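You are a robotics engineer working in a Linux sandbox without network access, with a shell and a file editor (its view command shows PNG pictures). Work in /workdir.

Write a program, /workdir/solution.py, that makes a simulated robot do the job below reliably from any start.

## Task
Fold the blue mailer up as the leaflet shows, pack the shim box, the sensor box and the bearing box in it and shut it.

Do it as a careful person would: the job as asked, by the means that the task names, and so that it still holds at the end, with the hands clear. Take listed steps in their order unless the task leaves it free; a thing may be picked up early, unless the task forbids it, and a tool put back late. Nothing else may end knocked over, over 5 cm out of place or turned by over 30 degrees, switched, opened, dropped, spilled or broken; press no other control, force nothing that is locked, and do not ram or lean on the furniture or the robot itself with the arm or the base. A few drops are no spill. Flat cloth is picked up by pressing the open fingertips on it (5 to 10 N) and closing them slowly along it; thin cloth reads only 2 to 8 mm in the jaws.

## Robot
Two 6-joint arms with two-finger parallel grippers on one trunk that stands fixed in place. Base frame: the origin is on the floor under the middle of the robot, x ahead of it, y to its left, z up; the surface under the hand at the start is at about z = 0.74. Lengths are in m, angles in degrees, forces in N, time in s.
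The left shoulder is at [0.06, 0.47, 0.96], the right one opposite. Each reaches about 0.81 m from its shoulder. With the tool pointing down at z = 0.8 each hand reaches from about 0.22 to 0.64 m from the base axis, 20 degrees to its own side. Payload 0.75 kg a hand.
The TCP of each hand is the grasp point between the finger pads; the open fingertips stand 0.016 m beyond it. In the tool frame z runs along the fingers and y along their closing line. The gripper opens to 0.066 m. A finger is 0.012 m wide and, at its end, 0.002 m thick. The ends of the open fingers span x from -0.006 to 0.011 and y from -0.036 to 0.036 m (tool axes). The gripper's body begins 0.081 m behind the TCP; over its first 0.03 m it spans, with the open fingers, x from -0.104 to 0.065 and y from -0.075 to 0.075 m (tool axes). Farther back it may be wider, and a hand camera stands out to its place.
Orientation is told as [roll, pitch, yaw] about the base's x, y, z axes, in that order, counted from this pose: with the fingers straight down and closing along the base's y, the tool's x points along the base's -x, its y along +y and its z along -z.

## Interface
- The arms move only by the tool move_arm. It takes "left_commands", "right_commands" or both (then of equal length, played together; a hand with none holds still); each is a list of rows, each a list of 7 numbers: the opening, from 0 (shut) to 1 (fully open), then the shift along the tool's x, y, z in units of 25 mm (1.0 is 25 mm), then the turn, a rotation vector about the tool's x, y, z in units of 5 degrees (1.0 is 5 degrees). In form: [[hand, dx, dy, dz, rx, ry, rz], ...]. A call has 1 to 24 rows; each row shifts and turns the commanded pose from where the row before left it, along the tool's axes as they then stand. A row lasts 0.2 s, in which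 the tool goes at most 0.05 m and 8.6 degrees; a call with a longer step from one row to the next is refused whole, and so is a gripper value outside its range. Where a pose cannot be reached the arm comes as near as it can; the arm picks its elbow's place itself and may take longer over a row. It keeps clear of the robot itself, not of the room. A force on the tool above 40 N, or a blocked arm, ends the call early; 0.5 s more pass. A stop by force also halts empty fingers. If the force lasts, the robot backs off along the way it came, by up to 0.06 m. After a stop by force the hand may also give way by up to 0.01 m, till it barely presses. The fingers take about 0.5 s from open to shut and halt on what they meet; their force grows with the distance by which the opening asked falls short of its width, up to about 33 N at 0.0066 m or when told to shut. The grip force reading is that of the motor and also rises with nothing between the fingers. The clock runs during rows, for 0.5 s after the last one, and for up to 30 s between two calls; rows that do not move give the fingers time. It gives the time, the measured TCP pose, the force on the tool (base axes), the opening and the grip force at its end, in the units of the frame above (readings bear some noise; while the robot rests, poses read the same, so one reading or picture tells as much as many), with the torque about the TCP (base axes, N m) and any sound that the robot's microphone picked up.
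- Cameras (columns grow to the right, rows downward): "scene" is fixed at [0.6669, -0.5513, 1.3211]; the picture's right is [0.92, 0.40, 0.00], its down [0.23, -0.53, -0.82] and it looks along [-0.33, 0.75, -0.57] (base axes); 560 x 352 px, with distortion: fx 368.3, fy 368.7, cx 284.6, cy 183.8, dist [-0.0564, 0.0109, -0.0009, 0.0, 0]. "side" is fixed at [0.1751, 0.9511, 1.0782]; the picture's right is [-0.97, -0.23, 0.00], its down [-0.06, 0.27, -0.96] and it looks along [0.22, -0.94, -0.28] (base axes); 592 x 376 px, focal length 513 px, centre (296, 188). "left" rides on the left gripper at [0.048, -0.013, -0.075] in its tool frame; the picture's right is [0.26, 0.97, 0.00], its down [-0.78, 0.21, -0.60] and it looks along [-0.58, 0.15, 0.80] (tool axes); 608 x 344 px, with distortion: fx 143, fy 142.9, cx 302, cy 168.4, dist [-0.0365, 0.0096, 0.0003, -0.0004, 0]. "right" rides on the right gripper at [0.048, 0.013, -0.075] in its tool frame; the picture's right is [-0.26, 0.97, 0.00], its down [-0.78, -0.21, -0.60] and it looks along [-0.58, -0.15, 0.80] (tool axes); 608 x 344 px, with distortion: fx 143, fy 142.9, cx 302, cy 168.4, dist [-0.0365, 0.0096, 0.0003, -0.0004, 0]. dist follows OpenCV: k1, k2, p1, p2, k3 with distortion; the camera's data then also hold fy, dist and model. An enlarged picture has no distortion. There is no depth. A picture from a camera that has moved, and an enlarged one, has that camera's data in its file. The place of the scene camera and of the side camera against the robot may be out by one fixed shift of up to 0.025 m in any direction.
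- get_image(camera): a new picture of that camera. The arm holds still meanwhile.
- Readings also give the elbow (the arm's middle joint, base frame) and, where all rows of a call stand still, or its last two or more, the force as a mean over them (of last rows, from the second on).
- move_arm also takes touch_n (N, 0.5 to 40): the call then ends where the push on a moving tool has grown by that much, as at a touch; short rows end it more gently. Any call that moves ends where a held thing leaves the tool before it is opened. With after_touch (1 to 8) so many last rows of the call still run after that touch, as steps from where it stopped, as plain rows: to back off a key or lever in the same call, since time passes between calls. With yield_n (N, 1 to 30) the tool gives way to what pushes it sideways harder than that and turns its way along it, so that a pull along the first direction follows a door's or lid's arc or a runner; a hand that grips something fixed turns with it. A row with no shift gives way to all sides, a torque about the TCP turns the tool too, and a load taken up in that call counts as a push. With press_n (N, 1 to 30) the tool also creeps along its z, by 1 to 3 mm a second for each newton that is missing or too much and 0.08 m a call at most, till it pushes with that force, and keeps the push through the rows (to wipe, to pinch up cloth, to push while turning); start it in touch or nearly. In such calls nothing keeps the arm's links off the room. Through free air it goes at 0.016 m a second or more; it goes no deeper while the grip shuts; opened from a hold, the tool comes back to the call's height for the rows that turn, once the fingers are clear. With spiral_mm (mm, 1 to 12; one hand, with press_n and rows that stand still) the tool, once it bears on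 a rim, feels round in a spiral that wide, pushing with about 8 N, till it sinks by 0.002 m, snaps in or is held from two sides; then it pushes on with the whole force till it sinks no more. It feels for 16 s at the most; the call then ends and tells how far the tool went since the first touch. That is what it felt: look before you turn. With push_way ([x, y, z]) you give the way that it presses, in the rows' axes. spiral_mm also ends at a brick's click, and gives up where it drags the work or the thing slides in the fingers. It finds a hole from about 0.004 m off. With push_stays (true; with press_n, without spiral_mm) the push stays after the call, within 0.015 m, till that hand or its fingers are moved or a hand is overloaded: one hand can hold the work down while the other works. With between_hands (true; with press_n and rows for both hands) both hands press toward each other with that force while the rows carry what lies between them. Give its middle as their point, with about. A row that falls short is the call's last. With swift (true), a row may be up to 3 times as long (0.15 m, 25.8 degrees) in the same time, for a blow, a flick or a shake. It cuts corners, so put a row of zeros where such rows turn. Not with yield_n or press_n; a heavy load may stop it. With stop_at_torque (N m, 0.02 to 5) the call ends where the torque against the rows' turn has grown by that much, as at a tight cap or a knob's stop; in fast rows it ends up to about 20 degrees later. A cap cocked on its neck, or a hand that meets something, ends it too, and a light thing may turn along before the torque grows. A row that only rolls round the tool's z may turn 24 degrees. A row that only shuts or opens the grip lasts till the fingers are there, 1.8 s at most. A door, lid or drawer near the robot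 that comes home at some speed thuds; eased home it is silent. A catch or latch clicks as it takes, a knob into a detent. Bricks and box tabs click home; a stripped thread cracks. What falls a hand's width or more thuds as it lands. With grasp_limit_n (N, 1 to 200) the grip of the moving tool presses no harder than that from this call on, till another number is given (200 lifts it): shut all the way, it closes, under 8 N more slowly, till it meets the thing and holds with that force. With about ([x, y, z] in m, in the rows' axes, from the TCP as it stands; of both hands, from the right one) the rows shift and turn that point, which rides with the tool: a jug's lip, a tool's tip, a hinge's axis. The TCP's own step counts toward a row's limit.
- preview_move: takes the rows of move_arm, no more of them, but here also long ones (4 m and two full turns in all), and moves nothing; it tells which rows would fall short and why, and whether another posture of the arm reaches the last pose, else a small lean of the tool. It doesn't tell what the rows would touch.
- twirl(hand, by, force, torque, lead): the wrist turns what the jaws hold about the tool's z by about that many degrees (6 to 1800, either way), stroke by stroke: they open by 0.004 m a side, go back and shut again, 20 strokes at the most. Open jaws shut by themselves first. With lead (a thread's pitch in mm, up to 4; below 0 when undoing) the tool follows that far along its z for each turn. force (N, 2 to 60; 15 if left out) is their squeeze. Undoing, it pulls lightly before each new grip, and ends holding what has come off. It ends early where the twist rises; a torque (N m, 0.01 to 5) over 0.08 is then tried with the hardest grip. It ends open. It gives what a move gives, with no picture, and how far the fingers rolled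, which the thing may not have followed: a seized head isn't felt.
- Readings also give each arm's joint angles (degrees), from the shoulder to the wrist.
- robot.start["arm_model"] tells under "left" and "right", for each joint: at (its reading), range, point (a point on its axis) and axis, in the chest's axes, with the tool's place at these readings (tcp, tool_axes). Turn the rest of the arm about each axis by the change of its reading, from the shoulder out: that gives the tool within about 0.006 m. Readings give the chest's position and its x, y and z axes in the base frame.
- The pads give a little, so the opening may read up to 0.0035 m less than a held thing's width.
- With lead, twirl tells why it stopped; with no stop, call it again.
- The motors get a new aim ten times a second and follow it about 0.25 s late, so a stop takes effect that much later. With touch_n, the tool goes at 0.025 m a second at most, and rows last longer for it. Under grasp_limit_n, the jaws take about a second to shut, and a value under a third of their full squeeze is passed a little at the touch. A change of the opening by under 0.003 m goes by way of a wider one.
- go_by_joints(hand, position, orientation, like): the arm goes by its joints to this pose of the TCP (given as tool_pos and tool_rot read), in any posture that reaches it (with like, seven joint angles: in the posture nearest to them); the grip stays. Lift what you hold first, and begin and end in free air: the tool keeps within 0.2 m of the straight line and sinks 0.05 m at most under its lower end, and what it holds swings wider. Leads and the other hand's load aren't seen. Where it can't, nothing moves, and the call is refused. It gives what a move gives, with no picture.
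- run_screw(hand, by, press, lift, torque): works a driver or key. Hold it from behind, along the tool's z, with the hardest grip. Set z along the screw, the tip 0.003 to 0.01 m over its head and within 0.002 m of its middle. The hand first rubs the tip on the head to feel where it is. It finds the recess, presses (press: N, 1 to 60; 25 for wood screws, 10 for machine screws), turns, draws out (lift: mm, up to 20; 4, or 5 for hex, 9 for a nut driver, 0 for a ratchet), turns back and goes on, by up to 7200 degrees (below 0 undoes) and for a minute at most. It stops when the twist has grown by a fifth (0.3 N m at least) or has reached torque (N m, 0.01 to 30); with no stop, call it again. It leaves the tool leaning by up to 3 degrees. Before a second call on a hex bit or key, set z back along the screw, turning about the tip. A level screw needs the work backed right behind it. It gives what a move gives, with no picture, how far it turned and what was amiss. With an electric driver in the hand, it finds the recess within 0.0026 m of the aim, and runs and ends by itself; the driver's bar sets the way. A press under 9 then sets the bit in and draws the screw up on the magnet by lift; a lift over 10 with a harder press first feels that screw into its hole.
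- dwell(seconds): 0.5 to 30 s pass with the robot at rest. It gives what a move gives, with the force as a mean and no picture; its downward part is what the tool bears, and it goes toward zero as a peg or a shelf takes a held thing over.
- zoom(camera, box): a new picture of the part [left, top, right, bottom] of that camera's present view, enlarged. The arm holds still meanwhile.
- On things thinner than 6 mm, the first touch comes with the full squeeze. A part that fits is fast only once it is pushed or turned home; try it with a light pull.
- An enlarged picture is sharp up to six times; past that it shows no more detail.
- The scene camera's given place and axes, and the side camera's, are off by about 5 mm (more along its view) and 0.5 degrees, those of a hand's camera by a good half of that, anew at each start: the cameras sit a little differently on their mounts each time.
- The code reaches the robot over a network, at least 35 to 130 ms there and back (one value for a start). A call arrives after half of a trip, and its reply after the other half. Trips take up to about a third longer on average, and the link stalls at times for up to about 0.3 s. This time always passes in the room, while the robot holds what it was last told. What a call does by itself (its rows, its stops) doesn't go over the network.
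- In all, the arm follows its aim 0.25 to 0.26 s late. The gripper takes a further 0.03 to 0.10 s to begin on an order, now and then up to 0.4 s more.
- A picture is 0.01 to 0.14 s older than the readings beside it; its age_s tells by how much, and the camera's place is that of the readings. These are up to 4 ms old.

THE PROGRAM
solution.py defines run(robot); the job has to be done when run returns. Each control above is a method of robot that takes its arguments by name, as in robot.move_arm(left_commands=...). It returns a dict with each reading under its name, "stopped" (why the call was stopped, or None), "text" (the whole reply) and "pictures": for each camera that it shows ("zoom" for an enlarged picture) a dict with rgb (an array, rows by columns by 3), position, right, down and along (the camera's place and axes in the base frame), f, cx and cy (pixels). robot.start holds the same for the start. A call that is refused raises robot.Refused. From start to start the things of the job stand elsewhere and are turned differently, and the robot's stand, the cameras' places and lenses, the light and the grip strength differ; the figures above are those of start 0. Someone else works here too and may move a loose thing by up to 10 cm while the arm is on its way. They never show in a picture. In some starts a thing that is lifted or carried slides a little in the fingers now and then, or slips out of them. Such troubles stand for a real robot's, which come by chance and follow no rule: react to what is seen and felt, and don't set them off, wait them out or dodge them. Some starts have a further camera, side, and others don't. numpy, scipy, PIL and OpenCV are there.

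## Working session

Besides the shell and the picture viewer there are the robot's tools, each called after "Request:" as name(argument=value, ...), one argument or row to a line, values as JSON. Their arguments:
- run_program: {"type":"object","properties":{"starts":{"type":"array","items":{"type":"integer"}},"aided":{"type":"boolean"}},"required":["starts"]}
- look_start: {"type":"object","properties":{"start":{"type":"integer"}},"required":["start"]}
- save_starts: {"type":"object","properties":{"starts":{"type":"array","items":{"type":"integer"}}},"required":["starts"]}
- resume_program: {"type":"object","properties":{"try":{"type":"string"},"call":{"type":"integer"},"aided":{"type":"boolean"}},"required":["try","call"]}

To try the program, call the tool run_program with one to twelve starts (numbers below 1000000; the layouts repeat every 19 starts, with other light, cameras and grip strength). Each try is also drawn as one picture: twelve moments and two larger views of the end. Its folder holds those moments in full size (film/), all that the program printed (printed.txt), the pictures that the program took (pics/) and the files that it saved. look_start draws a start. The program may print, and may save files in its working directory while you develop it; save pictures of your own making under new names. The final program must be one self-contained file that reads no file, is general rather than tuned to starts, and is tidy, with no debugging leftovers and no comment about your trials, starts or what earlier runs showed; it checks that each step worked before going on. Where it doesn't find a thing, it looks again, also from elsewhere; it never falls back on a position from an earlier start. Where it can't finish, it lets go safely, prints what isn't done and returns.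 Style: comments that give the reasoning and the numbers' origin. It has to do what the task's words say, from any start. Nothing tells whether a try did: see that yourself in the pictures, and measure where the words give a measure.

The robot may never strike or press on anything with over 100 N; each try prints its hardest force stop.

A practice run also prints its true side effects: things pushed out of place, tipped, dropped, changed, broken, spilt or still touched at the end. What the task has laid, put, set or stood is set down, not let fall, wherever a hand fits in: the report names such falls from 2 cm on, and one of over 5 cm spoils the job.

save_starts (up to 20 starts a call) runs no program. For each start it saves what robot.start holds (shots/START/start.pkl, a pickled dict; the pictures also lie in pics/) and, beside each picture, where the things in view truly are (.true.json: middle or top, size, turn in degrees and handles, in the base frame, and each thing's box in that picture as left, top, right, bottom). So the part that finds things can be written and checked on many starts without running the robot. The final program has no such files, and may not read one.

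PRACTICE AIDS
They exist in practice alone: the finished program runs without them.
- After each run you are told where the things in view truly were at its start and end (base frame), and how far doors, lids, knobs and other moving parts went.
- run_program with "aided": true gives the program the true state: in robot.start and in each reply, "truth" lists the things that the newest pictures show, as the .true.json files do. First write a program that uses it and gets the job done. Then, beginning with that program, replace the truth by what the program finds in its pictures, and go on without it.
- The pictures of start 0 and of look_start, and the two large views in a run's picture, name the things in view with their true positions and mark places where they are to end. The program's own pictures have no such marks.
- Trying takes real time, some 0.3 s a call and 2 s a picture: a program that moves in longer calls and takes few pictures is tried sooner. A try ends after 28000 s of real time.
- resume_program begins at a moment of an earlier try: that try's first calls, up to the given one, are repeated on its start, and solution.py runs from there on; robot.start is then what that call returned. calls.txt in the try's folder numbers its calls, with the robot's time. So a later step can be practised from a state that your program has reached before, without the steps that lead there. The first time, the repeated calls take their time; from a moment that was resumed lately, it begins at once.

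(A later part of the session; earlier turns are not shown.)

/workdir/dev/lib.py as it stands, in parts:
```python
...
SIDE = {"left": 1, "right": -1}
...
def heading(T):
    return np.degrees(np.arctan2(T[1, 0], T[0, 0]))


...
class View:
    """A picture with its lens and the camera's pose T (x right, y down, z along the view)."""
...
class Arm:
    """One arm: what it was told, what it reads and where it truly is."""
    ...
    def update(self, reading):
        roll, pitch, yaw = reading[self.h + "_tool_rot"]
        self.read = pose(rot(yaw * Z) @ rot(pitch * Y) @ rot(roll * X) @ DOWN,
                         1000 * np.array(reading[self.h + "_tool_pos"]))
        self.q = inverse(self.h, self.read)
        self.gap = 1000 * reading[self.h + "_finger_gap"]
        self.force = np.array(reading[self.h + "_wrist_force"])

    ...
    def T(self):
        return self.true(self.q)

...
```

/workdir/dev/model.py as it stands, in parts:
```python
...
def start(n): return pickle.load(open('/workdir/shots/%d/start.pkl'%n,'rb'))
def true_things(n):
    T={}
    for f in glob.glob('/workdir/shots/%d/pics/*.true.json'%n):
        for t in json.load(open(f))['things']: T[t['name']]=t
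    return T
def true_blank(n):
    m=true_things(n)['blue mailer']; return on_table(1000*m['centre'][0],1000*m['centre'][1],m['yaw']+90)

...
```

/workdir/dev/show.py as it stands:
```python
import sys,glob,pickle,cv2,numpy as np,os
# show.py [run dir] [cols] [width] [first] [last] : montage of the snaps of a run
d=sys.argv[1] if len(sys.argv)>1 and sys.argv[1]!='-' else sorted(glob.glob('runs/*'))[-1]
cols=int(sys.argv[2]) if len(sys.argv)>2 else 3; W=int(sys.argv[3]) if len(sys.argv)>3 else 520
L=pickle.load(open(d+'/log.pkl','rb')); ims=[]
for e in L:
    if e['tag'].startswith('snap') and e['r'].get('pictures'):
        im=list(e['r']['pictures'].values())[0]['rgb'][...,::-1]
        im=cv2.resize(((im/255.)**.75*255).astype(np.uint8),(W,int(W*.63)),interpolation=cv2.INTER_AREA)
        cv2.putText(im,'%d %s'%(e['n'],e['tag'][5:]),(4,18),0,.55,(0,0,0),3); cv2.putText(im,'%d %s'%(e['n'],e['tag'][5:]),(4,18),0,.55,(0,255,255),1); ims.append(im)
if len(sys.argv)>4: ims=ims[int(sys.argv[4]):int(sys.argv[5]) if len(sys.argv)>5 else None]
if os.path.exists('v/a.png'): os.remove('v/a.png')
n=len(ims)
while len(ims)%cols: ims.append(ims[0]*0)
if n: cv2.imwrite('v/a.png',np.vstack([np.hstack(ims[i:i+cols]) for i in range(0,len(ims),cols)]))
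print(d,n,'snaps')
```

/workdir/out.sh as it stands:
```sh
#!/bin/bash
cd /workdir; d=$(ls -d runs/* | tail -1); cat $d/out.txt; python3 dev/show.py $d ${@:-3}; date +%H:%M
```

```bash
cd /workdir; ./out.sh
```

```text
pinched 1.9 t950 l[75 70 206] e[-1 -1 0] r[-25 -166 161] e[1 1 1] M(421,-3,1 y-3 t0) lid=0 tuck=1 Lwing=102 Rwing=102
swing (90, 18, 96) t956 l[1 71 169] e[-1 -1 1] r[-26 -166 162] e[1 1 0] M(424,-4,0 y-4 t0) lid=24 tuck=92 Lwing=102 Rwing=102
swing (90, 66, 104) t960 l[-50 70 98] e[-2 0 -1] r[-24 -166 162] e[2 1 0] M(425,-5,0 y-5 t0) F=83 lid=65 tuck=103 Lwing=102 Rwing=102
taken over t963 l[-51 71 94] e[-1 0 2] r[-28 -15 114] e[-2 0 -1] M(425,-5,0 y-5 t0) F=83 lid=66 tuck=101 Lwing=102 Rwing=102
let go t967 l[-53 155 126] e[-3 -1 1] r[-26 -18 113] e[1 -2 0] M(421,0,0 y-7 t0) F=83 lid=67 tuck=100 Lwing=102 Rwing=102
press 76 t968 l[-53 157 126] e[-3 -1 1] r[-32 -22 90] e[2 4 8] M(420,-2,0 y-7 t0) F=83 B=91 lid=82 tuck=95 Rwing=102
press 84 t969 l[-53 157 127] e[-2 -1 1] r[-33 -23 80] e[0 4 6] M(420,-2,0 y-7 t0) F=83 B=91 lid=88 tuck=90 Rwing=102
press 91 t970 l[-54 155 127] e[-2 -1 0] r[-33 -22 74] e[-1 2 0] M(421,0,0 y-7 t0) F=83 B=91 lid=92 tuck=88 Rwing=102
pressed t981 l[-55 155 128] e[-2 -1 -1] r[-33 -22 74] e[-1 2 0] M(421,0,0 y-7 t0) F=83 B=91 lid=92 tuck=88 Rwing=102
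up t982 l[-55 155 128] e[-2 -1 -1] r[-32 -22 112] e[0 0 2] M(421,0,0 y-7 t0) F=83 B=91 lid=92 tuck=88 Rwing=102
end t986 l[-163 440 283] e[-1 1 -3] r[-53 -474 281] e[0 2 -1] M(421,0,0 y-7 t0)
end t995 l[-163 441 285] e[-2 0 -5] r[-55 -475 280] e[1 3 0] M(421,0,0 y-7 t0)
end t1004 l[-163 441 286] e[-2 0 -6] r[-56 -475 280] e[2 3 0] M(421,0,0 y-7 t0)
runs/075_start1 1 snaps
15:59
```

View /workdir/runs/075_start1/film.png

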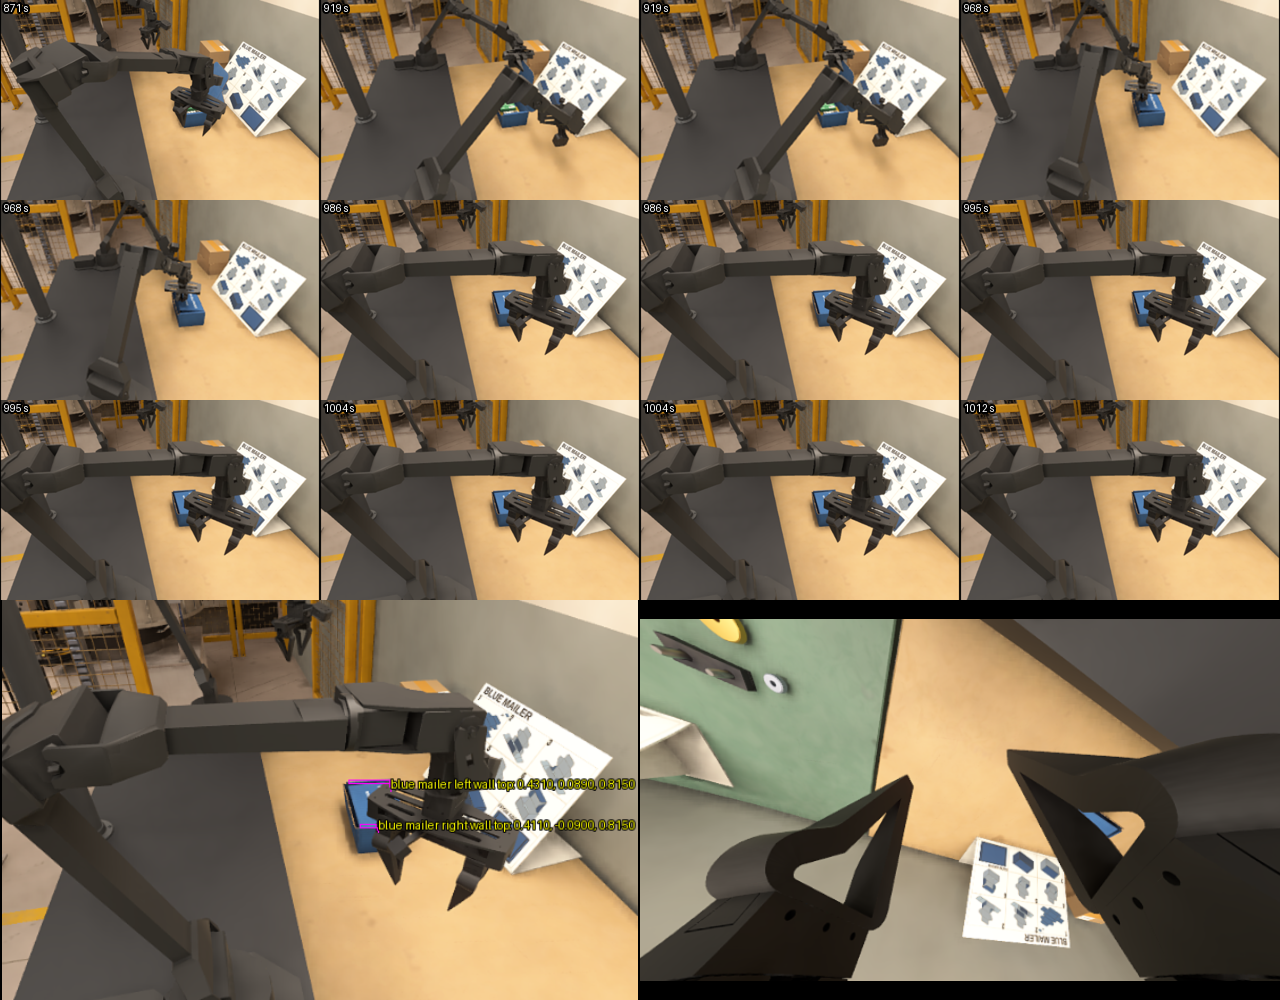

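```bash
cd /workdir; cat src/b_camera.py src/e_fold.py src/f_walls.py; cat dev/x24.py; cat out.sh
```

```text
# ---------------------------------------------------------------- cameras

def mount(h):
    """The hand camera's nominal pose in the tool frame (mean of the camera data against the tool pose)."""
    along = unit((-0.577, 0.1528 * SIDE[h], 0.8024))
    right = unit(np.cross(along, Z))
    right *= np.sign(right[1])
    return pose(np.array([right, np.cross(along, right), along]).T, (48, -12.7 * SIDE[h], -74.5))


class View:
    """A picture with its lens and the camera's pose T (x right, y down, z along the view)."""

    def __init__(self, picture):
        self.rgb = np.asarray(picture["rgb"])
        self.f = vec(picture["f"], picture.get("fy", picture["f"]))
        self.centre = vec(picture["cx"], picture["cy"])
        self.dist = np.asarray(picture.get("dist", np.zeros(5)), float)
        axes = np.array([picture["right"], picture["down"], picture["along"]], float).T
        self.T = pose(rot(rotvec(axes)), 1000 * np.asarray(picture["position"], float))
        self.size = vec(*self.rgb.shape[1::-1])

    def project(self, points, T=None):
        d = at(inv(self.T if T is None else T), points)
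        x, y = [d[..., k] / np.maximum(d[..., 2], 1) for k in (0, 1)]
        k1, k2, p1, p2, k3 = self.dist
        r = np.minimum(x * x + y * y, 9)
        bent = np.stack([x * k + 2 * p1 * x * y + p2 * (r + 2 * x * x),
                         y * k + p1 * (r + 2 * y * y) + 2 * p2 * x * y], -1)
        return self.centre + self.f * bent

    def within(self, px, margin=3):
        return ((px > margin) & (px < self.size - 1 - margin)).all(-1)

    def sample(self, px):
        """Red, green and blue at these pixels."""
        return [map_coordinates(self.rgb[..., c], [px[..., 1], px[..., 0]], np.float32, order=1, mode="nearest")
                for c in range(3)]

    def across(self, points, tangents, outward, T=None):
        """Pixels of points on edges, with the edges' outward normals in the picture."""
        px = self.project(points, T)
        d = self.project(points + 0.1 * tangents, T) - px
        n = np.c_[-d[:, 1], d[:, 0]] / (np.linalg.norm(d, axis=1)[:, None] + 1e-12)
        out = self.project(points + 0.1 * outward, T) - px
        return px, n * np.sign((out * n).sum(1))[:, None]

    def from_above(self, grid):
        """The colours that the picture shows at a grid of points; black where they are out of view."""
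        px = self.project(grid).astype(np.float32)
        px[at(inv(self.T), grid)[..., 2] < 20] = -9
        return cv2.remap(self.rgb, px[..., 0], px[..., 1], cv2.INTER_LINEAR).astype(np.float32)


def steepest(level, allowed, steps, reach, least):
    """Offset of the strongest rise along each profile, to a fraction of a pixel, and whether there is one."""
    rise = np.zeros_like(level)
    rise[:, 2:-2] = level[:, 4:] - level[:, :-4]
    score = np.where(allowed, rise, 0) * np.exp(-0.8 * (steps / reach) ** 2)
    rows = np.arange(len(level))[:, None]
    best = np.clip(score.argmax(1), 4, len(steps) - 5)[:, None]
    near = best + np.arange(-3, 4)
    weight = np.maximum(rise[rows, near] - 0.4 * rise[rows, best], 0)
    return (weight * steps[near]).sum(1) / (weight.sum(1) + 1e-9), score[rows, best][:, 0] > least


def refine(errors, x, spread, scale, rounds=4):
    """Robust Gauss-Newton fit of x (prior: zero, give or take spread); returns x and its information."""
    for _ in range(rounds):
        r = errors(x)
        J = np.array([(errors(x + 1e-3 * e) - r) / 1e-3 for e in np.eye(len(x))]).T
        weight = (1 + (r / scale) ** 2) ** -1.5 / (2 * scale) ** 2
        info = J.T @ (J * weight[:, None]) + np.diag(spread ** -2.0)
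        x = x - np.linalg.solve(info, J.T @ (weight * r) + x / spread ** 2)
    return x, info


# Corners of the +y fingertip when shut, triangulated from hand pictures at several openings:
# the two ends of the chisel edge, the outer corner, and points up the outer and the far inner edge.
FINGER = np.array([[8, 0.1, 16], [-1.4, 0, 15.7], [8.1, 2.4, 16], [15.7, 17.1, -20], [-14.1, 3.5, -20]])


def finger_edges(gap):
    rows = [np.array([FINGER[a] + t * (FINGER[b] - FINGER[a]) + Y * gap / 2, unit(FINGER[b] - FINGER[a]), out])
            * (1, side, 1)
            for side in (1, -1)
            for a, b, count, out in ((0, 1, 4, (0, -1, 1)), (2, 3, 10, (1, 1, 1)), (1, 4, 10, (-1, -1, 1)))
            for t in (np.arange(count) + 0.7) / (count + 0.4)]
    return np.array(rows).transpose(1, 0, 2)


def find_mount(h, views, gap):
    """The camera's true pose in the tool frame, from the outline of the open black fingers."""
    points, tangents, outward = finger_edges(gap)
    x = np.zeros(6)
    for reach in (10, 6, 3, 2):
        found = []
        for view in views:
            px, n = view.across(points, tangents, outward, mount(h) @ nudge(x))
            steps = np.arange(-reach - 3, reach + 3.1, 0.5)
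            level = np.max(view.sample(px[:, None] + steps[:, None] * n[:, None]), axis=0)
            allowed = np.zeros(level.shape, bool)
            allowed[:, 6:-6] = (level[:, :-12] < 0.6 * level[:, 12:]) & (level[:, 12:] > 80)
            offset, ok = steepest(level, allowed, steps, 2 * reach, 15)
            found.append((points[ok], (px + offset[:, None] * n)[ok], n[ok]))
        P, seen, n = map(np.concatenate, zip(*found))
        x, _ = refine(lambda x: ((views[0].project(P, mount(h) @ nudge(x)) - seen) * n).sum(1),
                      x, vec(3, 3, 5, 0.2, 0.2, 0.2), max(0.4, reach / 4))
    return mount(h) @ nudge(x)



# ---------------------------------------------------------------- ways of working the card

def shift_blank(rig, mailer, goal, spots):
    """Slide the mailer to goal under a fingertip of each hand: the pads grip the card far better
    than the table does, so the hands' readings also tell where it has got to. Of the spots, given
    for the left half, each hand takes the one nearest to x = 340, well within reach and off the trunk."""
    poses = {h: placed(tilted(-80 * s, 18, -20 * s),
                       min((at(mailer.T, (x, s * y, CARD + 0.7)) for x, y in spots), key=lambda p: abs(p[0] - 340)))
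             for h, s in SIDE.items()}
    rig.move({h: [(pose(p=50 * Z) @ poses[h], 0)] for h in SIDE}, 200, 50)
    rig.hold(poses, 5)
    before = np.array([at(inv(mailer.T) @ rig[h].T, tip()) for h in SIDE])
    # The table's drag (friction about 0.5) is given to the joints too, or the fingers would dig in.
    way = np.array([at(blend(mailer.T, goal, t), before) for t in np.linspace(0, 1, 6)])
    rig.move({h: [(placed(poses[h][:3, :3], b), 0, 3 * (b - a) / (np.linalg.norm(b - a) + 1) - 5 * Z)
                  for a, b in zip(way[:-1, k], way[1:, k])] for k, h in enumerate(SIDE)}, 40)
    after = np.array([at(rig[h].T, tip()) for h in SIDE])
    yaw = np.degrees(np.diff([np.arctan2(*(p[0] - p[1])[1::-1]) for p in (before, after)]))[0]
    mailer.T = on_table(*(after.mean(0) - rot(yaw * Z) @ before.mean(0))[:2], yaw)
    rig.let_up(*SIDE, by=50)


def lift_edge(rig, h, edge, length, tilt, angle, seconds, newtons):
    """Raise a flat flap by its cut edge and keep it up till its crease has taken a set; tells whether
    it stayed up. edge is a frame at the foot of the edge, with x outward. One fingertip lands on the
    table just outside, closes on the edge with a limited force, and rises with it by friction. The
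    other finger either stands on the card behind the crease (tilt None) or hovers over the flap."""
    arm, clear, axis = rig[h], 3.0, edge[:3, 1]
    lean = np.degrees(2.8 / FULL_GAP) if tilt is None else tilt
    R = max((edge[:3, :3] @ rot(lean * Y) @ rot(yaw * Z) @ DOWN for yaw in (90, -90)),
            key=lambda R: -abs(inverse(h, placed(R, edge[:3, 3]))[5]))
    finger = np.sign(R[:, 1] @ edge[:3, 0])

    def to(z):
        return placed(R, at(edge, (clear, 0, z)), tip(finger, FULL_GAP))
    rig.move({h: [(to(35), FULL_GAP)]}, 200, 50)
    rig.move({h: [to(8)]}, 60)
    rig.settle(h, within=1.5)
    rig.move({h: [to(-2)]}, 15, free=False)
    arm.from_here()
    T, shut = arm.T, FULL_GAP - 14
    if tilt is None:
        arm.part, arm.drag, arm.push = tip(-finger, FULL_GAP), np.zeros(6), -10 * Z
        pivot = at(T, arm.part)
        T = pose(p=-clear / 2 * edge[:3, 0]) @ T
        rig.move({h: [(turn_about(pivot, 0.5 * axis) @ T, shut)] + [turn_about(pivot, 0.5 * axis) @ T] * 4},
                 free=False, squeeze=newtons)
        way = [turn_about(pivot, -a * length / (FULL_GAP - clear) * axis) @ T for a in np.linspace(0, angle, 9)[1:]]
    else:
        shut = FULL_GAP - 22
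        rig.move({h: [(T, shut)] + [T] * 6}, free=False, squeeze=newtons)
        way = [turn_about(at(edge, (-length, 0, CARD / 2)), -a * axis) @ T for a in np.linspace(0, angle, 9)[1:]]
    try:
        rig.move({h: way}, 20, 10, free=False)
        if arm.gap > shut + 2:
            rig.wait(seconds)
    except GiveUp:
        pass
    held = arm.gap > shut + 2
    arm.from_here()
    arm.part, arm.push = tip(), NO_PUSH
    rig.move({h: [(arm.aim, FULL_GAP), pose(p=15 * Z + 6 * edge[:3, 0]) @ arm.aim]}, 60, free=False, least=0.4)
    return held


# ---------------------------------------------------------------- front and back wall

SET = 0.58      # a crease that is held bent for 12 s keeps this share of the angle
WORK = on_table(408, 3, 0)


def lean_on(rig, h, steps, newtons=0.0, speed=30):
    """Lead a fingertip through steps of (pose, gap, normal) against a springy flap. The arm is softer
    than the crease, so the push along the normal is raised by what the last step fell short."""
    arm = rig[h]
    for T, gap, normal in steps:
        arm.part = arm.part * (1, 0, 1) + np.sign(arm.part) * Y * gap / 2
        rig.move({h: [(T, gap, newtons * normal)]}, speed, 20, free=False)
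        short = normal @ (at(arm.aim, arm.part) - at(arm.T, arm.part))
        newtons = float(np.clip(newtons + 0.7 * short / arm.give(normal), 0, 12))
    return newtons


def along(table, x):
    """The table's other columns, interpolated at x in its first."""
    table = np.array(table, float)
    return [np.interp(x, table[:, 0], column) for column in table.T[1:]]


# The left hand as a fork, one finger behind the wall's left end and the ear between the fingers:
# wall angle, then the tool's direction, tilt, roll and opening that keep it off the table and the lid.
FORK = {"back wall": [(0, -90, 60, 0, 66), (12, -90, 65, 5, 66), (25, -95, 72, 20, 66), (40, -100, 75, 35, 66),
                      (60, -100, 76, 55, 66), (80, -96, 74, 75, 66), (98, -95, 71, 92, 66), (112, -95, 67, 92, 66),
                      (134, -95, 65, 93, 66), (144, -99, 59, 100, 66), (160, -95, 52, 102, 66)],
        "front wall": [(0, -90, 60, 0, 66), (12, -90, 64, -5, 66), (25, -85, 68, -20, 66), (40, -80, 70, -35, 66),
                       (60, -80, 67, -55, 66), (80, -84, 63, -75, 66), (98, -85, 61, -90, 66), (112, -85, 59, -90, 56),
                       (126, -82, 56, -90, 46), (140, -80, 52, -90, 36), (160, -80, 46, -90, 30)]}


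def fork(mailer, wall, angle, y=82, z=0, r=57):
    """Pose, opening and push direction of the fork with its fingertip r up the wall's outer face."""
    toward, tilt, roll, gap = along(FORK[wall], angle)
    frame = mailer.frame(wall, {wall: angle})
    point = at(frame, (np.sign(PANELS[wall][1][0]) * (56.5 + r), y, z))
    # Past upright the push turns downward, so that the table's friction alone can hold the mailer.
    way = mailer.frame(wall, {wall: np.interp(angle, (0, 80, 104, 130, 160), (0, 80, 136, 168, 173))})[:3, 2]
    return placed(mailer.tool("left", toward, tilt, toward + 90, roll), point, tip(1, gap)), gap, way


def hold_floor(rig, mailer, h, spot, lean, newtons=16):
    T = placed(mailer.tool(h, *lean), at(mailer.T, (*spot, CARD + 1.5)))
    rig.travel({h: (pose(p=40 * Z) @ T, 0)})
    rig.hold({h: T}, newtons)


def fork_under(rig, mailer, wall, spot, lean):
    """Slide a finger under the raised left ear and on under the flat wall."""
    arm, end = rig["left"], np.sign(PANELS[wall][1][0])
    arm.part = tip(1, FULL_GAP)

    def to(y, tilt, z):
        return placed(mailer.tool("left", -90, tilt, 0), at(mailer.T, (104 * end, y, z)), arm.part)
    rig.move({"left": [to(155, 30, 25), to(152, 58, 10), to(150, 58, 4.2)]}, 80)
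    rig.settle("left")
    hold_floor(rig, mailer, "right", spot, lean, 14)
    # The fingertip rises as soon as it is under the ear: pushed along the table, it would dig in.
    rig.move({"left": [to(139, 58, 4.5), fork(mailer, wall, 0, 125, 6.5, 52)[0],
                       (fork(mailer, wall, 0, 88, 7, 52)[0], FULL_GAP, -1.5 * mailer.T[:3, 1])]}, 30, free=False)


def fork_in(rig, mailer, wall):
    angle = mailer.angles[wall] - 7
    rig["left"].part = tip(1, FULL_GAP)
    out, gap, _ = fork(mailer, wall, angle, y=175)
    rig.travel({"left": (pose(p=50 * Z) @ out, gap)})
    rig.move({"left": [out, fork(mailer, wall, angle)[0]]}, 80)


def fork_out(rig, mailer, wall, held):
    """Let the wall spring back from where it was held, and draw the fork out sideways."""
    mailer.angles[wall] = SET * held
    T, gap, way = fork(mailer, wall, (held + 2 * SET * held) / 3)
    rig.move({"left": [(T, gap, way), (*fork(mailer, wall, SET * held)[:2], NO_PUSH)]}, 40, 20, free=False)
    out = fork(mailer, wall, SET * held - 7, y=175)[0]
    rig.move({"left": [fork(mailer, wall, SET * held - 7)[0], out, pose(p=70 * Z) @ out]}, 100)
    rig["left"].part = tip()


def drag(rig, mailer, h, shift):
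    """The hand that holds the floor down slides the mailer along."""
    arm = rig[h]
    arm.from_here()
    start = arm.aim
    rig.move({h: [(pose(p=0.1 * shift) @ start, 0, 6 * unit(shift) - 12 * Z), pose(p=shift) @ start]}, 35, free=False)
    mailer.T = pose(p=(at(arm.T, tip()) - at(start, tip())) * (1, 1, 0)) @ mailer.T


def raise_wall(rig, mailer, wall):
    """Lift the wall's left ear, get a finger under it and keep the wall upright till it has taken a set."""
    end = np.sign(PANELS[wall][1][0])
    spot, lean = {1: ((5, -10), (5, 30, -85)), -1: ((15, -40), (-45, 24, -178))}[end]
    rig.travel({"left": (placed(mailer.tool("left", -90, 10, 0), at(mailer.T, (92 * end, 170, 130))), FULL_GAP),
                "right": (placed(mailer.tool("right", *lean), at(mailer.T, (-20, -150, 140))), 0)})
    for _ in range(4):
        if lift_edge(rig, "left", mailer.T @ pose(rot(90 * Z), (92 * end, 142.5, 0)), 52.5, None, 24, 5, 5.5):
            break
        survey(rig, mailer)
    else:
        raise GiveUp("the ear of the %s would not lift" % wall)
    trace(rig, "lifted")
    fork_under(rig, mailer, wall, spot, lean)
    lean_on(rig, "left", [fork(mailer, wall, a) for a in (12, 25, 40, 52, 64, 76, 82)])
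    rig.wait(8)
    trace(rig, "up")
    fork_out(rig, mailer, wall, 84)
    drag(rig, mailer, "right", WORK[:3, 3] - mailer.T[:3, 3])
    rig.let_up("right", by=40)


def overbend(rig, mailer, wall, angle):
    """Bend a raised wall far over the floor, so that it springs back to upright."""
    arm, helper, end = rig["left"], rig["right"], np.sign(PANELS[wall][1][0])
    spot, lean = {1: ((-38, -15), (0, 47, -90)), -1: ((26, -81), (-90, 50, -88))}[end]
    if end < 0:
        # The helper's rail has to pass under the lid's wing.
        R = mailer.tool("right", *lean)
        rig.move({"right": [pose(p=mailer.T[:3, :3] @ (-30, -110, 50)) @ helper.aim]})
        rig.travel({"right": (placed(R, at(mailer.T, (-10, -150, 70))), 0)})
        rig.move({"right": [placed(R, at(mailer.T, (15, -125, 16)))]})
        rig.hold({"right": placed(R, at(mailer.T, (*spot, CARD + 1.5)))}, 22)
    else:
        hold_floor(rig, mailer, "right", spot, lean, 19)
    grip, y, r = helper.T, 82, 62
    fork_in(rig, mailer, wall)
    lean_on(rig, "left", [fork(mailer, wall, a, r=r) for a in
                          np.r_[np.arange(mailer.angles[wall] + 8, 94, 12), 100]])

    def press(a, newtons):
        T, gap, way = fork(mailer, wall, a, y, r=r)
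        arm.part = tip(1, gap)
        return T, gap, newtons * way

    def felt():
        """The wall's angle from the fingertip's place; the finger meets the front wall 5 mm ahead of its tip."""
        x, _, z = at(inv(mailer.T @ pose(p=(56.5 * end, 0, CARD / 2))) @ arm.T, arm.part)
        return np.degrees(np.arctan2(z, x * end) + (2 if end > 0 else -6) / np.hypot(x, z))
    newtons = 6.0
    for a in (110, 122, 134, 143) + (angle,) * 8:
        rig.move({"left": [press(a - 2, newtons)]}, 15, 10, free=False)
        rig.wait(1.5 if a < angle else 2.5)
        mailer.T, grip = pose(p=(at(helper.T, tip()) - at(grip, tip())) * (1, 1, 0)) @ mailer.T, helper.T
        trace(rig, "F%.1f felt %.0f" % (newtons, felt()))
        newtons = float(np.clip(newtons + 0.6 * (a - felt()) + 2.5 * (a < angle), 5, 28))
    held = felt()
    rig.move({"left": [press(135, 6), press(122, 3)]}, 45, 30, free=False)
    fork_out(rig, mailer, wall, held)
    rig.let_up("right", by=10)
    rig.move({"right": [pose(p=mailer.T[:3, :3] @ way) @ helper.aim
                        for way in {1: [(-10, -30, 40)], -1: [(-10, -50, 5), (-40, -80, 70)]}[end]]})
def experiment(rig,m):
    m=revive(m); TR['only']='F B lid'
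    for W in ('back wall','front wall'):
        if m.angles[W]<20: raise_wall(rig,m,W); survey(rig,m); ck(W[0]+'45',rig,m)
        if m.angles[W]<75: overbend(rig,m,W,151); m.angles['lid']=-12; survey(rig,m); ck(W[0]+'90',rig,m)
    rig.travel({h:(beside(m,h),66) for h in SIDE}); survey(rig,m); TR['only']='F B lid Lfe Lbe Rfe Rbe'
    for h in SIDE: 
        if m.angles[h+' back ear']<60: fold_ears(rig,m,h); survey(rig,m); ck('ears_'+h,rig,m)
    for h in SIDE:
        N=h[0].upper(); TR['only']='F B %sout %stop %sin'%(N,N,N); TR['hands']=h[0]
        if m.angles[h+' outer wall']<80: fold_side(rig,m,h); survey(rig,m); ck('side_'+h,rig,m)
#!/bin/bash
cd /workdir; d=$(ls -d runs/* | tail -1); cat $d/out.txt; python3 dev/show.py $d ${@:-3}; date +%H:%M
```

```bash
cd /workdir
cat > dev/surv.py <<'E'
# gather logged surveys: list of dict(run,n,views,prior,true)
import sys,glob,pickle; sys.path.insert(0,'/workdir/dev')
import numpy as np, cv2
G={'__name__':'x'}; exec(''.join(open(f).read() for f in sorted(glob.glob('/workdir/src/*.py')))+open('/workdir/dev/harness.py').read(),G); globals().update({k:v for k,v in G.items() if not k.startswith('__')})
def view_of(e):
    cam=e['k']['camera']; v=View(e['r']['pictures']['zoom' if e['name']=='zoom' else cam]); v.cam=cam; v.gap=None
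    if cam in SIDE:
        a=Arm.__new__(Arm); a.__dict__.update(e['arms'][cam]); v.T=a.T@a.mount; v.tool=a.T; v.gap=a.gap
    else: v.T=e['scene_fix']@v.T
    return v
def surveys(run):
    L=pickle.load(open(run+'/log.pkl','rb')); out=[]; cur=None
    for e in L:
        if e['tag']=='survey' and 'pictures' in e['r'] and e['name'] in('get_image','zoom'):
            if cur is None: cur=dict(run=run,n=e['n'],views=[],prior=e.get('prior'),es=[]); out.append(cur)
            cur['views'].append(view_of(e)); cur['es'].append(e)
        else: cur=None
    return out
if __name__=='__main__':
    S=[s for r in sys.argv[1:] for s in surveys(r)]
    print([(s['run'][5:8],s['n']) for s in S])
    rows=[np.hstack([cv2.resize(v.rgb,(520,300)) for v in s['views']]) for s in S]
    cv2.imwrite('/workdir/v/a.png',np.vstack(rows[:5])[...,::-1])
E
python3 dev/surv.py runs/065_start1 runs/066_start1 runs/067_start1 runs/068_start1
```

```text
[('065', 129), ('066', 161), ('066', 206), ('066', 211), ('066', 256), ('066', 301), ('066', 319), ('066', 338), ('067', 211), ('067', 243), ('067', 274), ('067', 290), ('067', 309), ('067', 336), ('067', 352), ('067', 364), ('067', 375), ('067', 388), ('067', 399), ('068', 278), ('068', 294), ('068', 305), ('068', 316)]
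```

View /workdir/v/a.png

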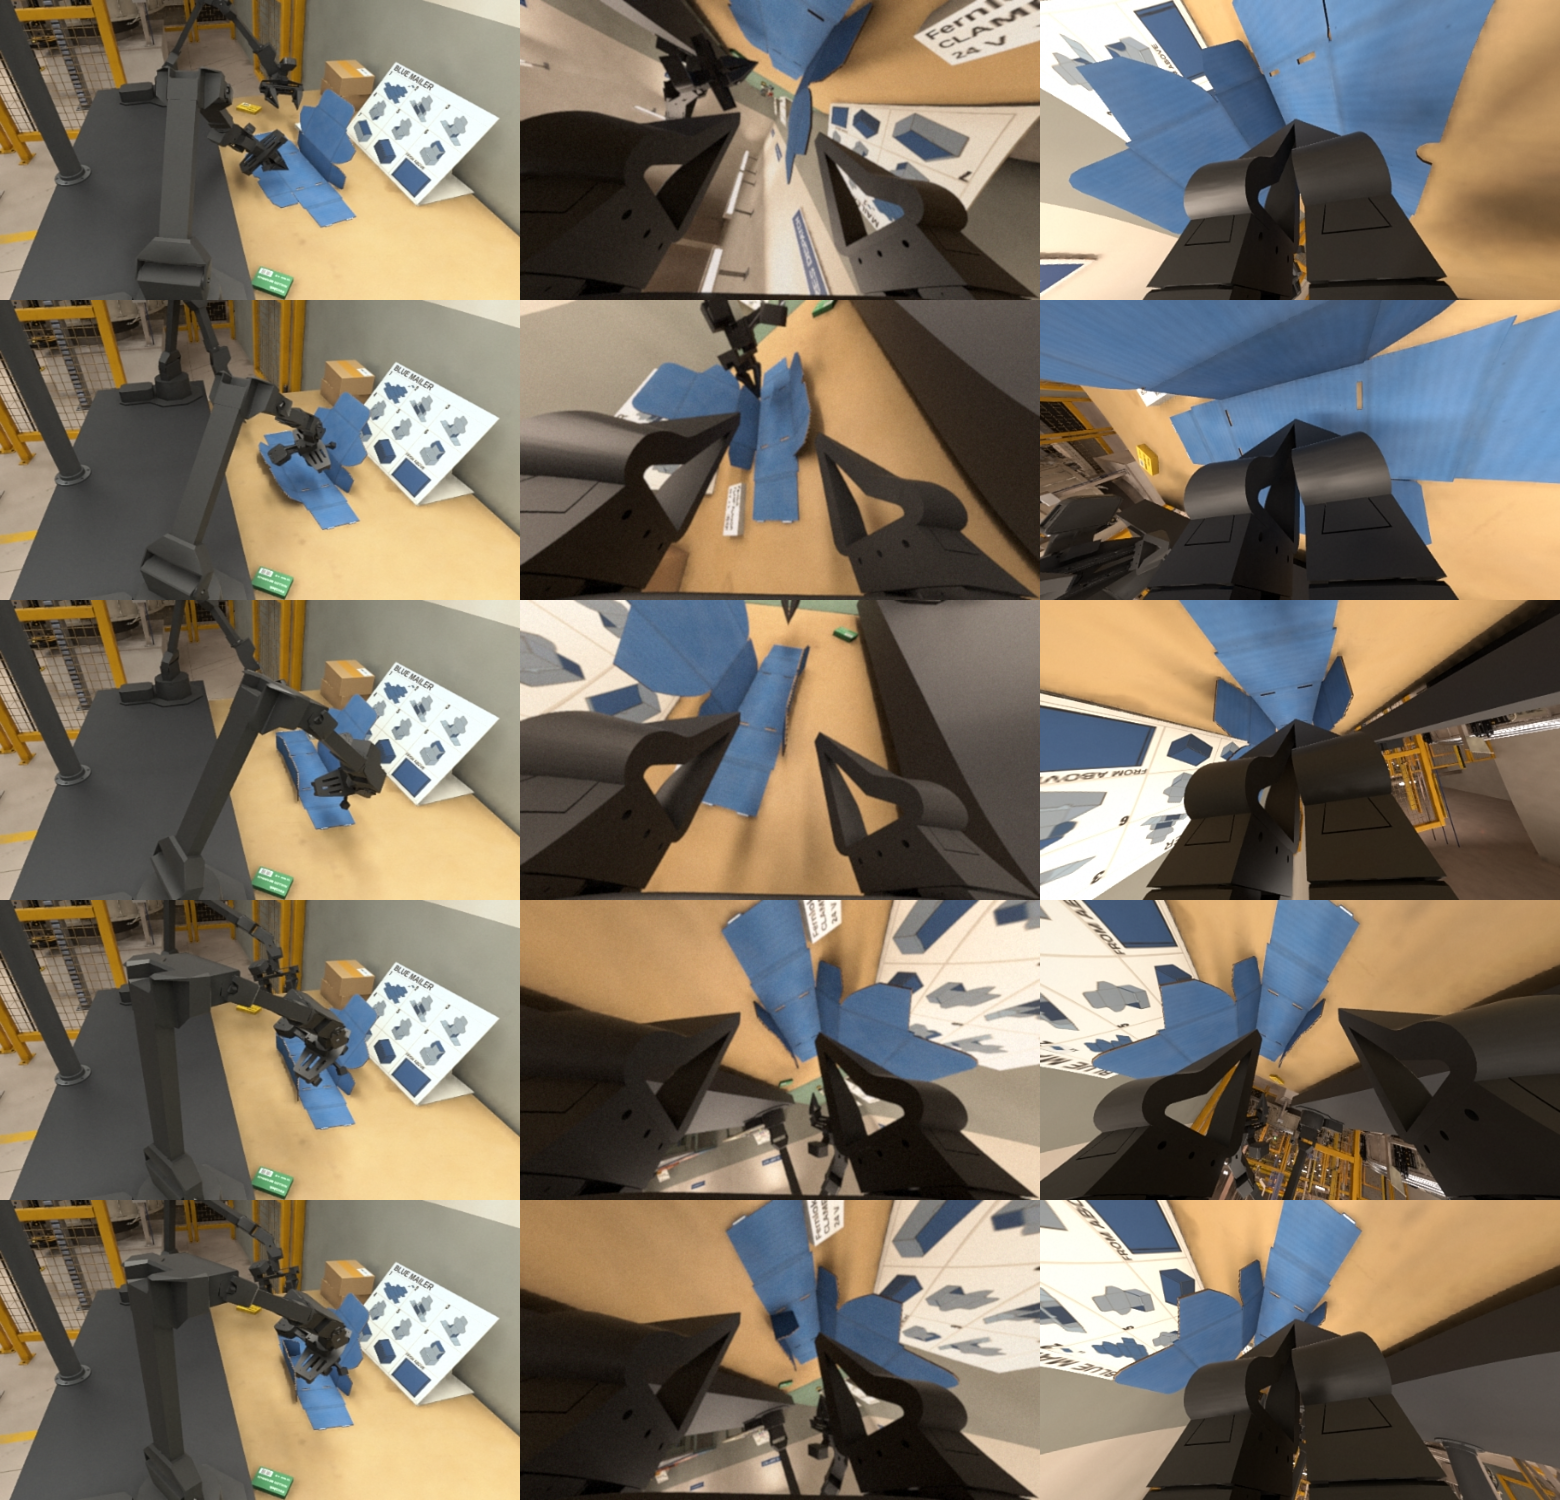

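```bash
cd /workdir; sed -n 95,155p src/a_geom.py; cat dev/model.py | sed -n 1,99p | grep -n "def \|^[A-Z_]* *=" 
```

```text
# From robot.start["arm_model"] with all joints turned back to zero: the arm then stands
# straight up, with a 59.5 mm crank at the elbow.
CRANK, UPPER, FORE, HAND = 59.5, 300.0, 300.0, 199.7
LIMITS = np.array([[-175, 175], [-104, 70], [2, 178], [-175, 175], [-105, 126], [-175, 175]])


def shoulder(h):
    return vec(60, 470 * SIDE[h], 960)


def links(h, q):
    """Elbow, wrist and tool pose at the six joint angles q."""
    s = -SIDE[h]
    R = rot(s * q[0] * Z) @ rot(q[1] * Y)
    elbow = shoulder(h) + R @ (CRANK, 0, UPPER)
    R = R @ rot(q[2] * Y)
    wrist = elbow + FORE * R[:, 2]
    R = R @ rot(s * q[3] * Z) @ rot(q[4] * Y) @ rot(s * q[5] * Z)
    return elbow, wrist, pose(R, wrist + HAND * R[:, 2])


def forward(h, q):
    return links(h, q)[2]


def inverse(h, T):
    """Joint angles for a tool pose, elbow up and wrist bent down; at full stretch if it is too far."""
    s, R = -SIDE[h], T[:3, :3]
    w = T[:3, 3] - HAND * R[:, 2] - shoulder(h)
    upper, crank = np.hypot(CRANK, UPPER), np.arctan2(CRANK, UPPER)
    bend = np.arccos(np.clip((w @ w - upper ** 2 - FORE ** 2) / (2 * upper * FORE), -1, 1))
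    rise = np.arctan2(FORE * np.sin(bend), upper + FORE * np.cos(bend))
    q1, q2, q3 = np.degrees([np.arctan2(w[1], w[0]),
                             np.arctan2(np.hypot(w[0], w[1]), w[2]) - rise - crank, bend + crank])
    M = (rot(q1 * Z) @ rot((q2 + q3) * Y)).T @ R
    q4, q5, q6 = np.degrees([np.arctan2(M[1, 2], M[0, 2]), np.arccos(np.clip(M[2, 2], -1, 1)),
                             np.arctan2(M[2, 1], -M[2, 0])])
    return vec(s * q1, q2, q3, s * q4, q5, s * q6)


def slack(h, T):
    """Degrees to the nearest joint limit, to a straight elbow or to a straight wrist."""
    q = inverse(h, T)
    return min((q - LIMITS[:, 0]).min(), (LIMITS[:, 1] - q).min(), q[2] - 15, q[4] - 8)


def tilted(toward, tilt, yaw):
    """Tool axes: pointing down with this yaw, then swung by tilt so that the fingers point
    toward that compass direction."""
    return rot(tilt * vec(sind(toward), -cosd(toward), 0)) @ rot(yaw * Z) @ DOWN


def tip(finger=0, gap=0.0):
    """Middle of a fingertip's edge in the tool frame: finger is +1 or -1 along y, 0 for shut jaws."""
    return vec(3.3, finger * gap / 2, 16)


def placed(R, point, part=tip()):
    """The tool pose with axes R that brings this part of the tool to the point."""
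    return pose(R, np.asarray(point, float) - R @ part)

4:def box(x,y,z): return np.array(list(itertools.product(x,y,z)),float)
5:def hand_parts(h,gap):
15:def draw_hull(im,view,P,col,k=1):
18:def draw_line(im,view,a,b,col,k=1):
21:def bright(rgb,k=1,g=.6): return cv2.resize(((rgb[...,::-1]/255.)**g*255).astype(np.uint8),None,fx=k,fy=k,interpolation=cv2.INTER_CUBIC)
22:def start(n): return pickle.load(open('/workdir/shots/%d/start.pkl'%n,'rb'))
23:def true_things(n):
28:def true_blank(n):
31:def _sym(p): return p+[(x,-y) for x,y in p[::-1]]
32:PANELS={'floor':(None,None,None,_sym([(-56.5,93.2),(56.5,93.2)])),
45:def frames(ang):
50:def slab(n): p=np.array(PANELS[n][3],float); return np.vstack([np.c_[p,np.full(len(p),z)] for z in (0,3)])
51:def gjk(A,B):
56:def arm_parts(h,T,gap):
61:ROOM={'table':box((0,900),(-700,700),(700,740)),'plate':box((-200,172),(-620,620),(783,835)),
63:def clear(h,T,gap,blank,ang,other=None,skip=(),lim=12):
76:def report(tag,h,T,gap,blank,ang,other=None,skip=(),lim=8):
78:def sketch(items,blank,ang,dirs=((200,25),(90,0),(180,0),(180,89)),size=380,span=520,centre=(0,0,70)):
```

```bash
cd /workdir/dev; python3 - <<'E'
from model import *
ims=[]
for n in (0,2,3,5,7,9,10,13,18):
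    ims.append(cv2.resize(start(n)['pictures']['scene']['rgb'],(520,327))[...,::-1])
cv2.imwrite('../v/a.png',np.vstack([np.hstack(ims[i:i+3]) for i in (0,3,6)]))
for n in range(19):
    t=true_things(n); b=true_blank(n)
    print(n,np.round(b[:2,3]).astype(int),round(heading(b)),[(k[:2],np.round(1000*np.array(t[k]['centre'][:2])).astype(int).tolist(),round(t[k]['yaw'])) for k in ('shim box','sensor box','bearing box') if k in t])
E
```

```text
0 [278 151] -21 [('sh', [313, 445], -25), ('se', [457, 401], 153), ('be', [500, -195], -167)]
1 [298 -24] 29 [('sh', [337, 450], 135), ('se', [496, 313], 99), ('be', [226, -379], 143)]
2 [242  35] 0 [('sh', [231, 360], 98), ('se', [465, 265], 146), ('be', [400, -411], -59)]
3 [298  39] -14 [('sh', [271, 462], -147), ('se', [504, 224], -7), ('be', [380, -288], 25)]
4 [326  52] -12 [('sh', [288, 431], 56), ('se', [512, 355], 133), ('be', [477, -179], 53)]
5 [325 -38] 0 [('sh', [286, 310], -30), ('se', [487, 288], -142), ('be', [262, -357], -35)]
6 [280  10] 38 [('sh', [302, 397], -137), ('se', [461, 358], -9), ('be', [351, -330], -135)]
7 [264  54] -7 [('sh', [346, 429], 47), ('se', [460, 252], -44), ('be', [443, -397], -105)]
8 [263  25] -7 [('sh', [214, 327], -70), ('se', [433, 343], -59), ('be', [274, -344], -130)]
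9 [295  95] -12 [('sh', [322, 478], -82), ('se', [510, 310], 103), ('be', [255, -241], 24)]
10 [262 -91] 6 [('sh', [484, 121], 169), ('se', [269, 253], 75), ('be', [501, -428], 77)]
11 [292  50] -3 [('sh', [455, 315], -59), ('se', [325, 497], 96), ('be', [261, -254], -100)]
12 [238 156] 13 [('sh', [516, 374], -112), ('se', [324, 417], 104), ('be', [242, -336], 69)]
13 [287 149] -28 [('sh', [273, 468], -91), ('se', [353, 472], 90), ('be', [491, -213], 172)]
14 [338  41] -9 [('sh', [336, 375], -79), ('se', [517, 320], -60), ('be', [523, -359], -116)]
15 [299  33] -3 [('sh', [495, 265], 76), ('se', [241, 386], -3), ('be', [371, -341], 90)]
16 [250   0] -4 [('sh', [283, 337], 78), ('se', [451, 325], -135), ('be', [303, -337], 179)]
17 [325  24] -29 [('sh', [375, 316], 27), ('se', [570, 266], 93), ('be', [338, -410], 19)]
18 [314 -28] -17 [('sh', [276, 217], -167), ('se', [442, 291], 47), ('be', [443, -356], -94)]
```

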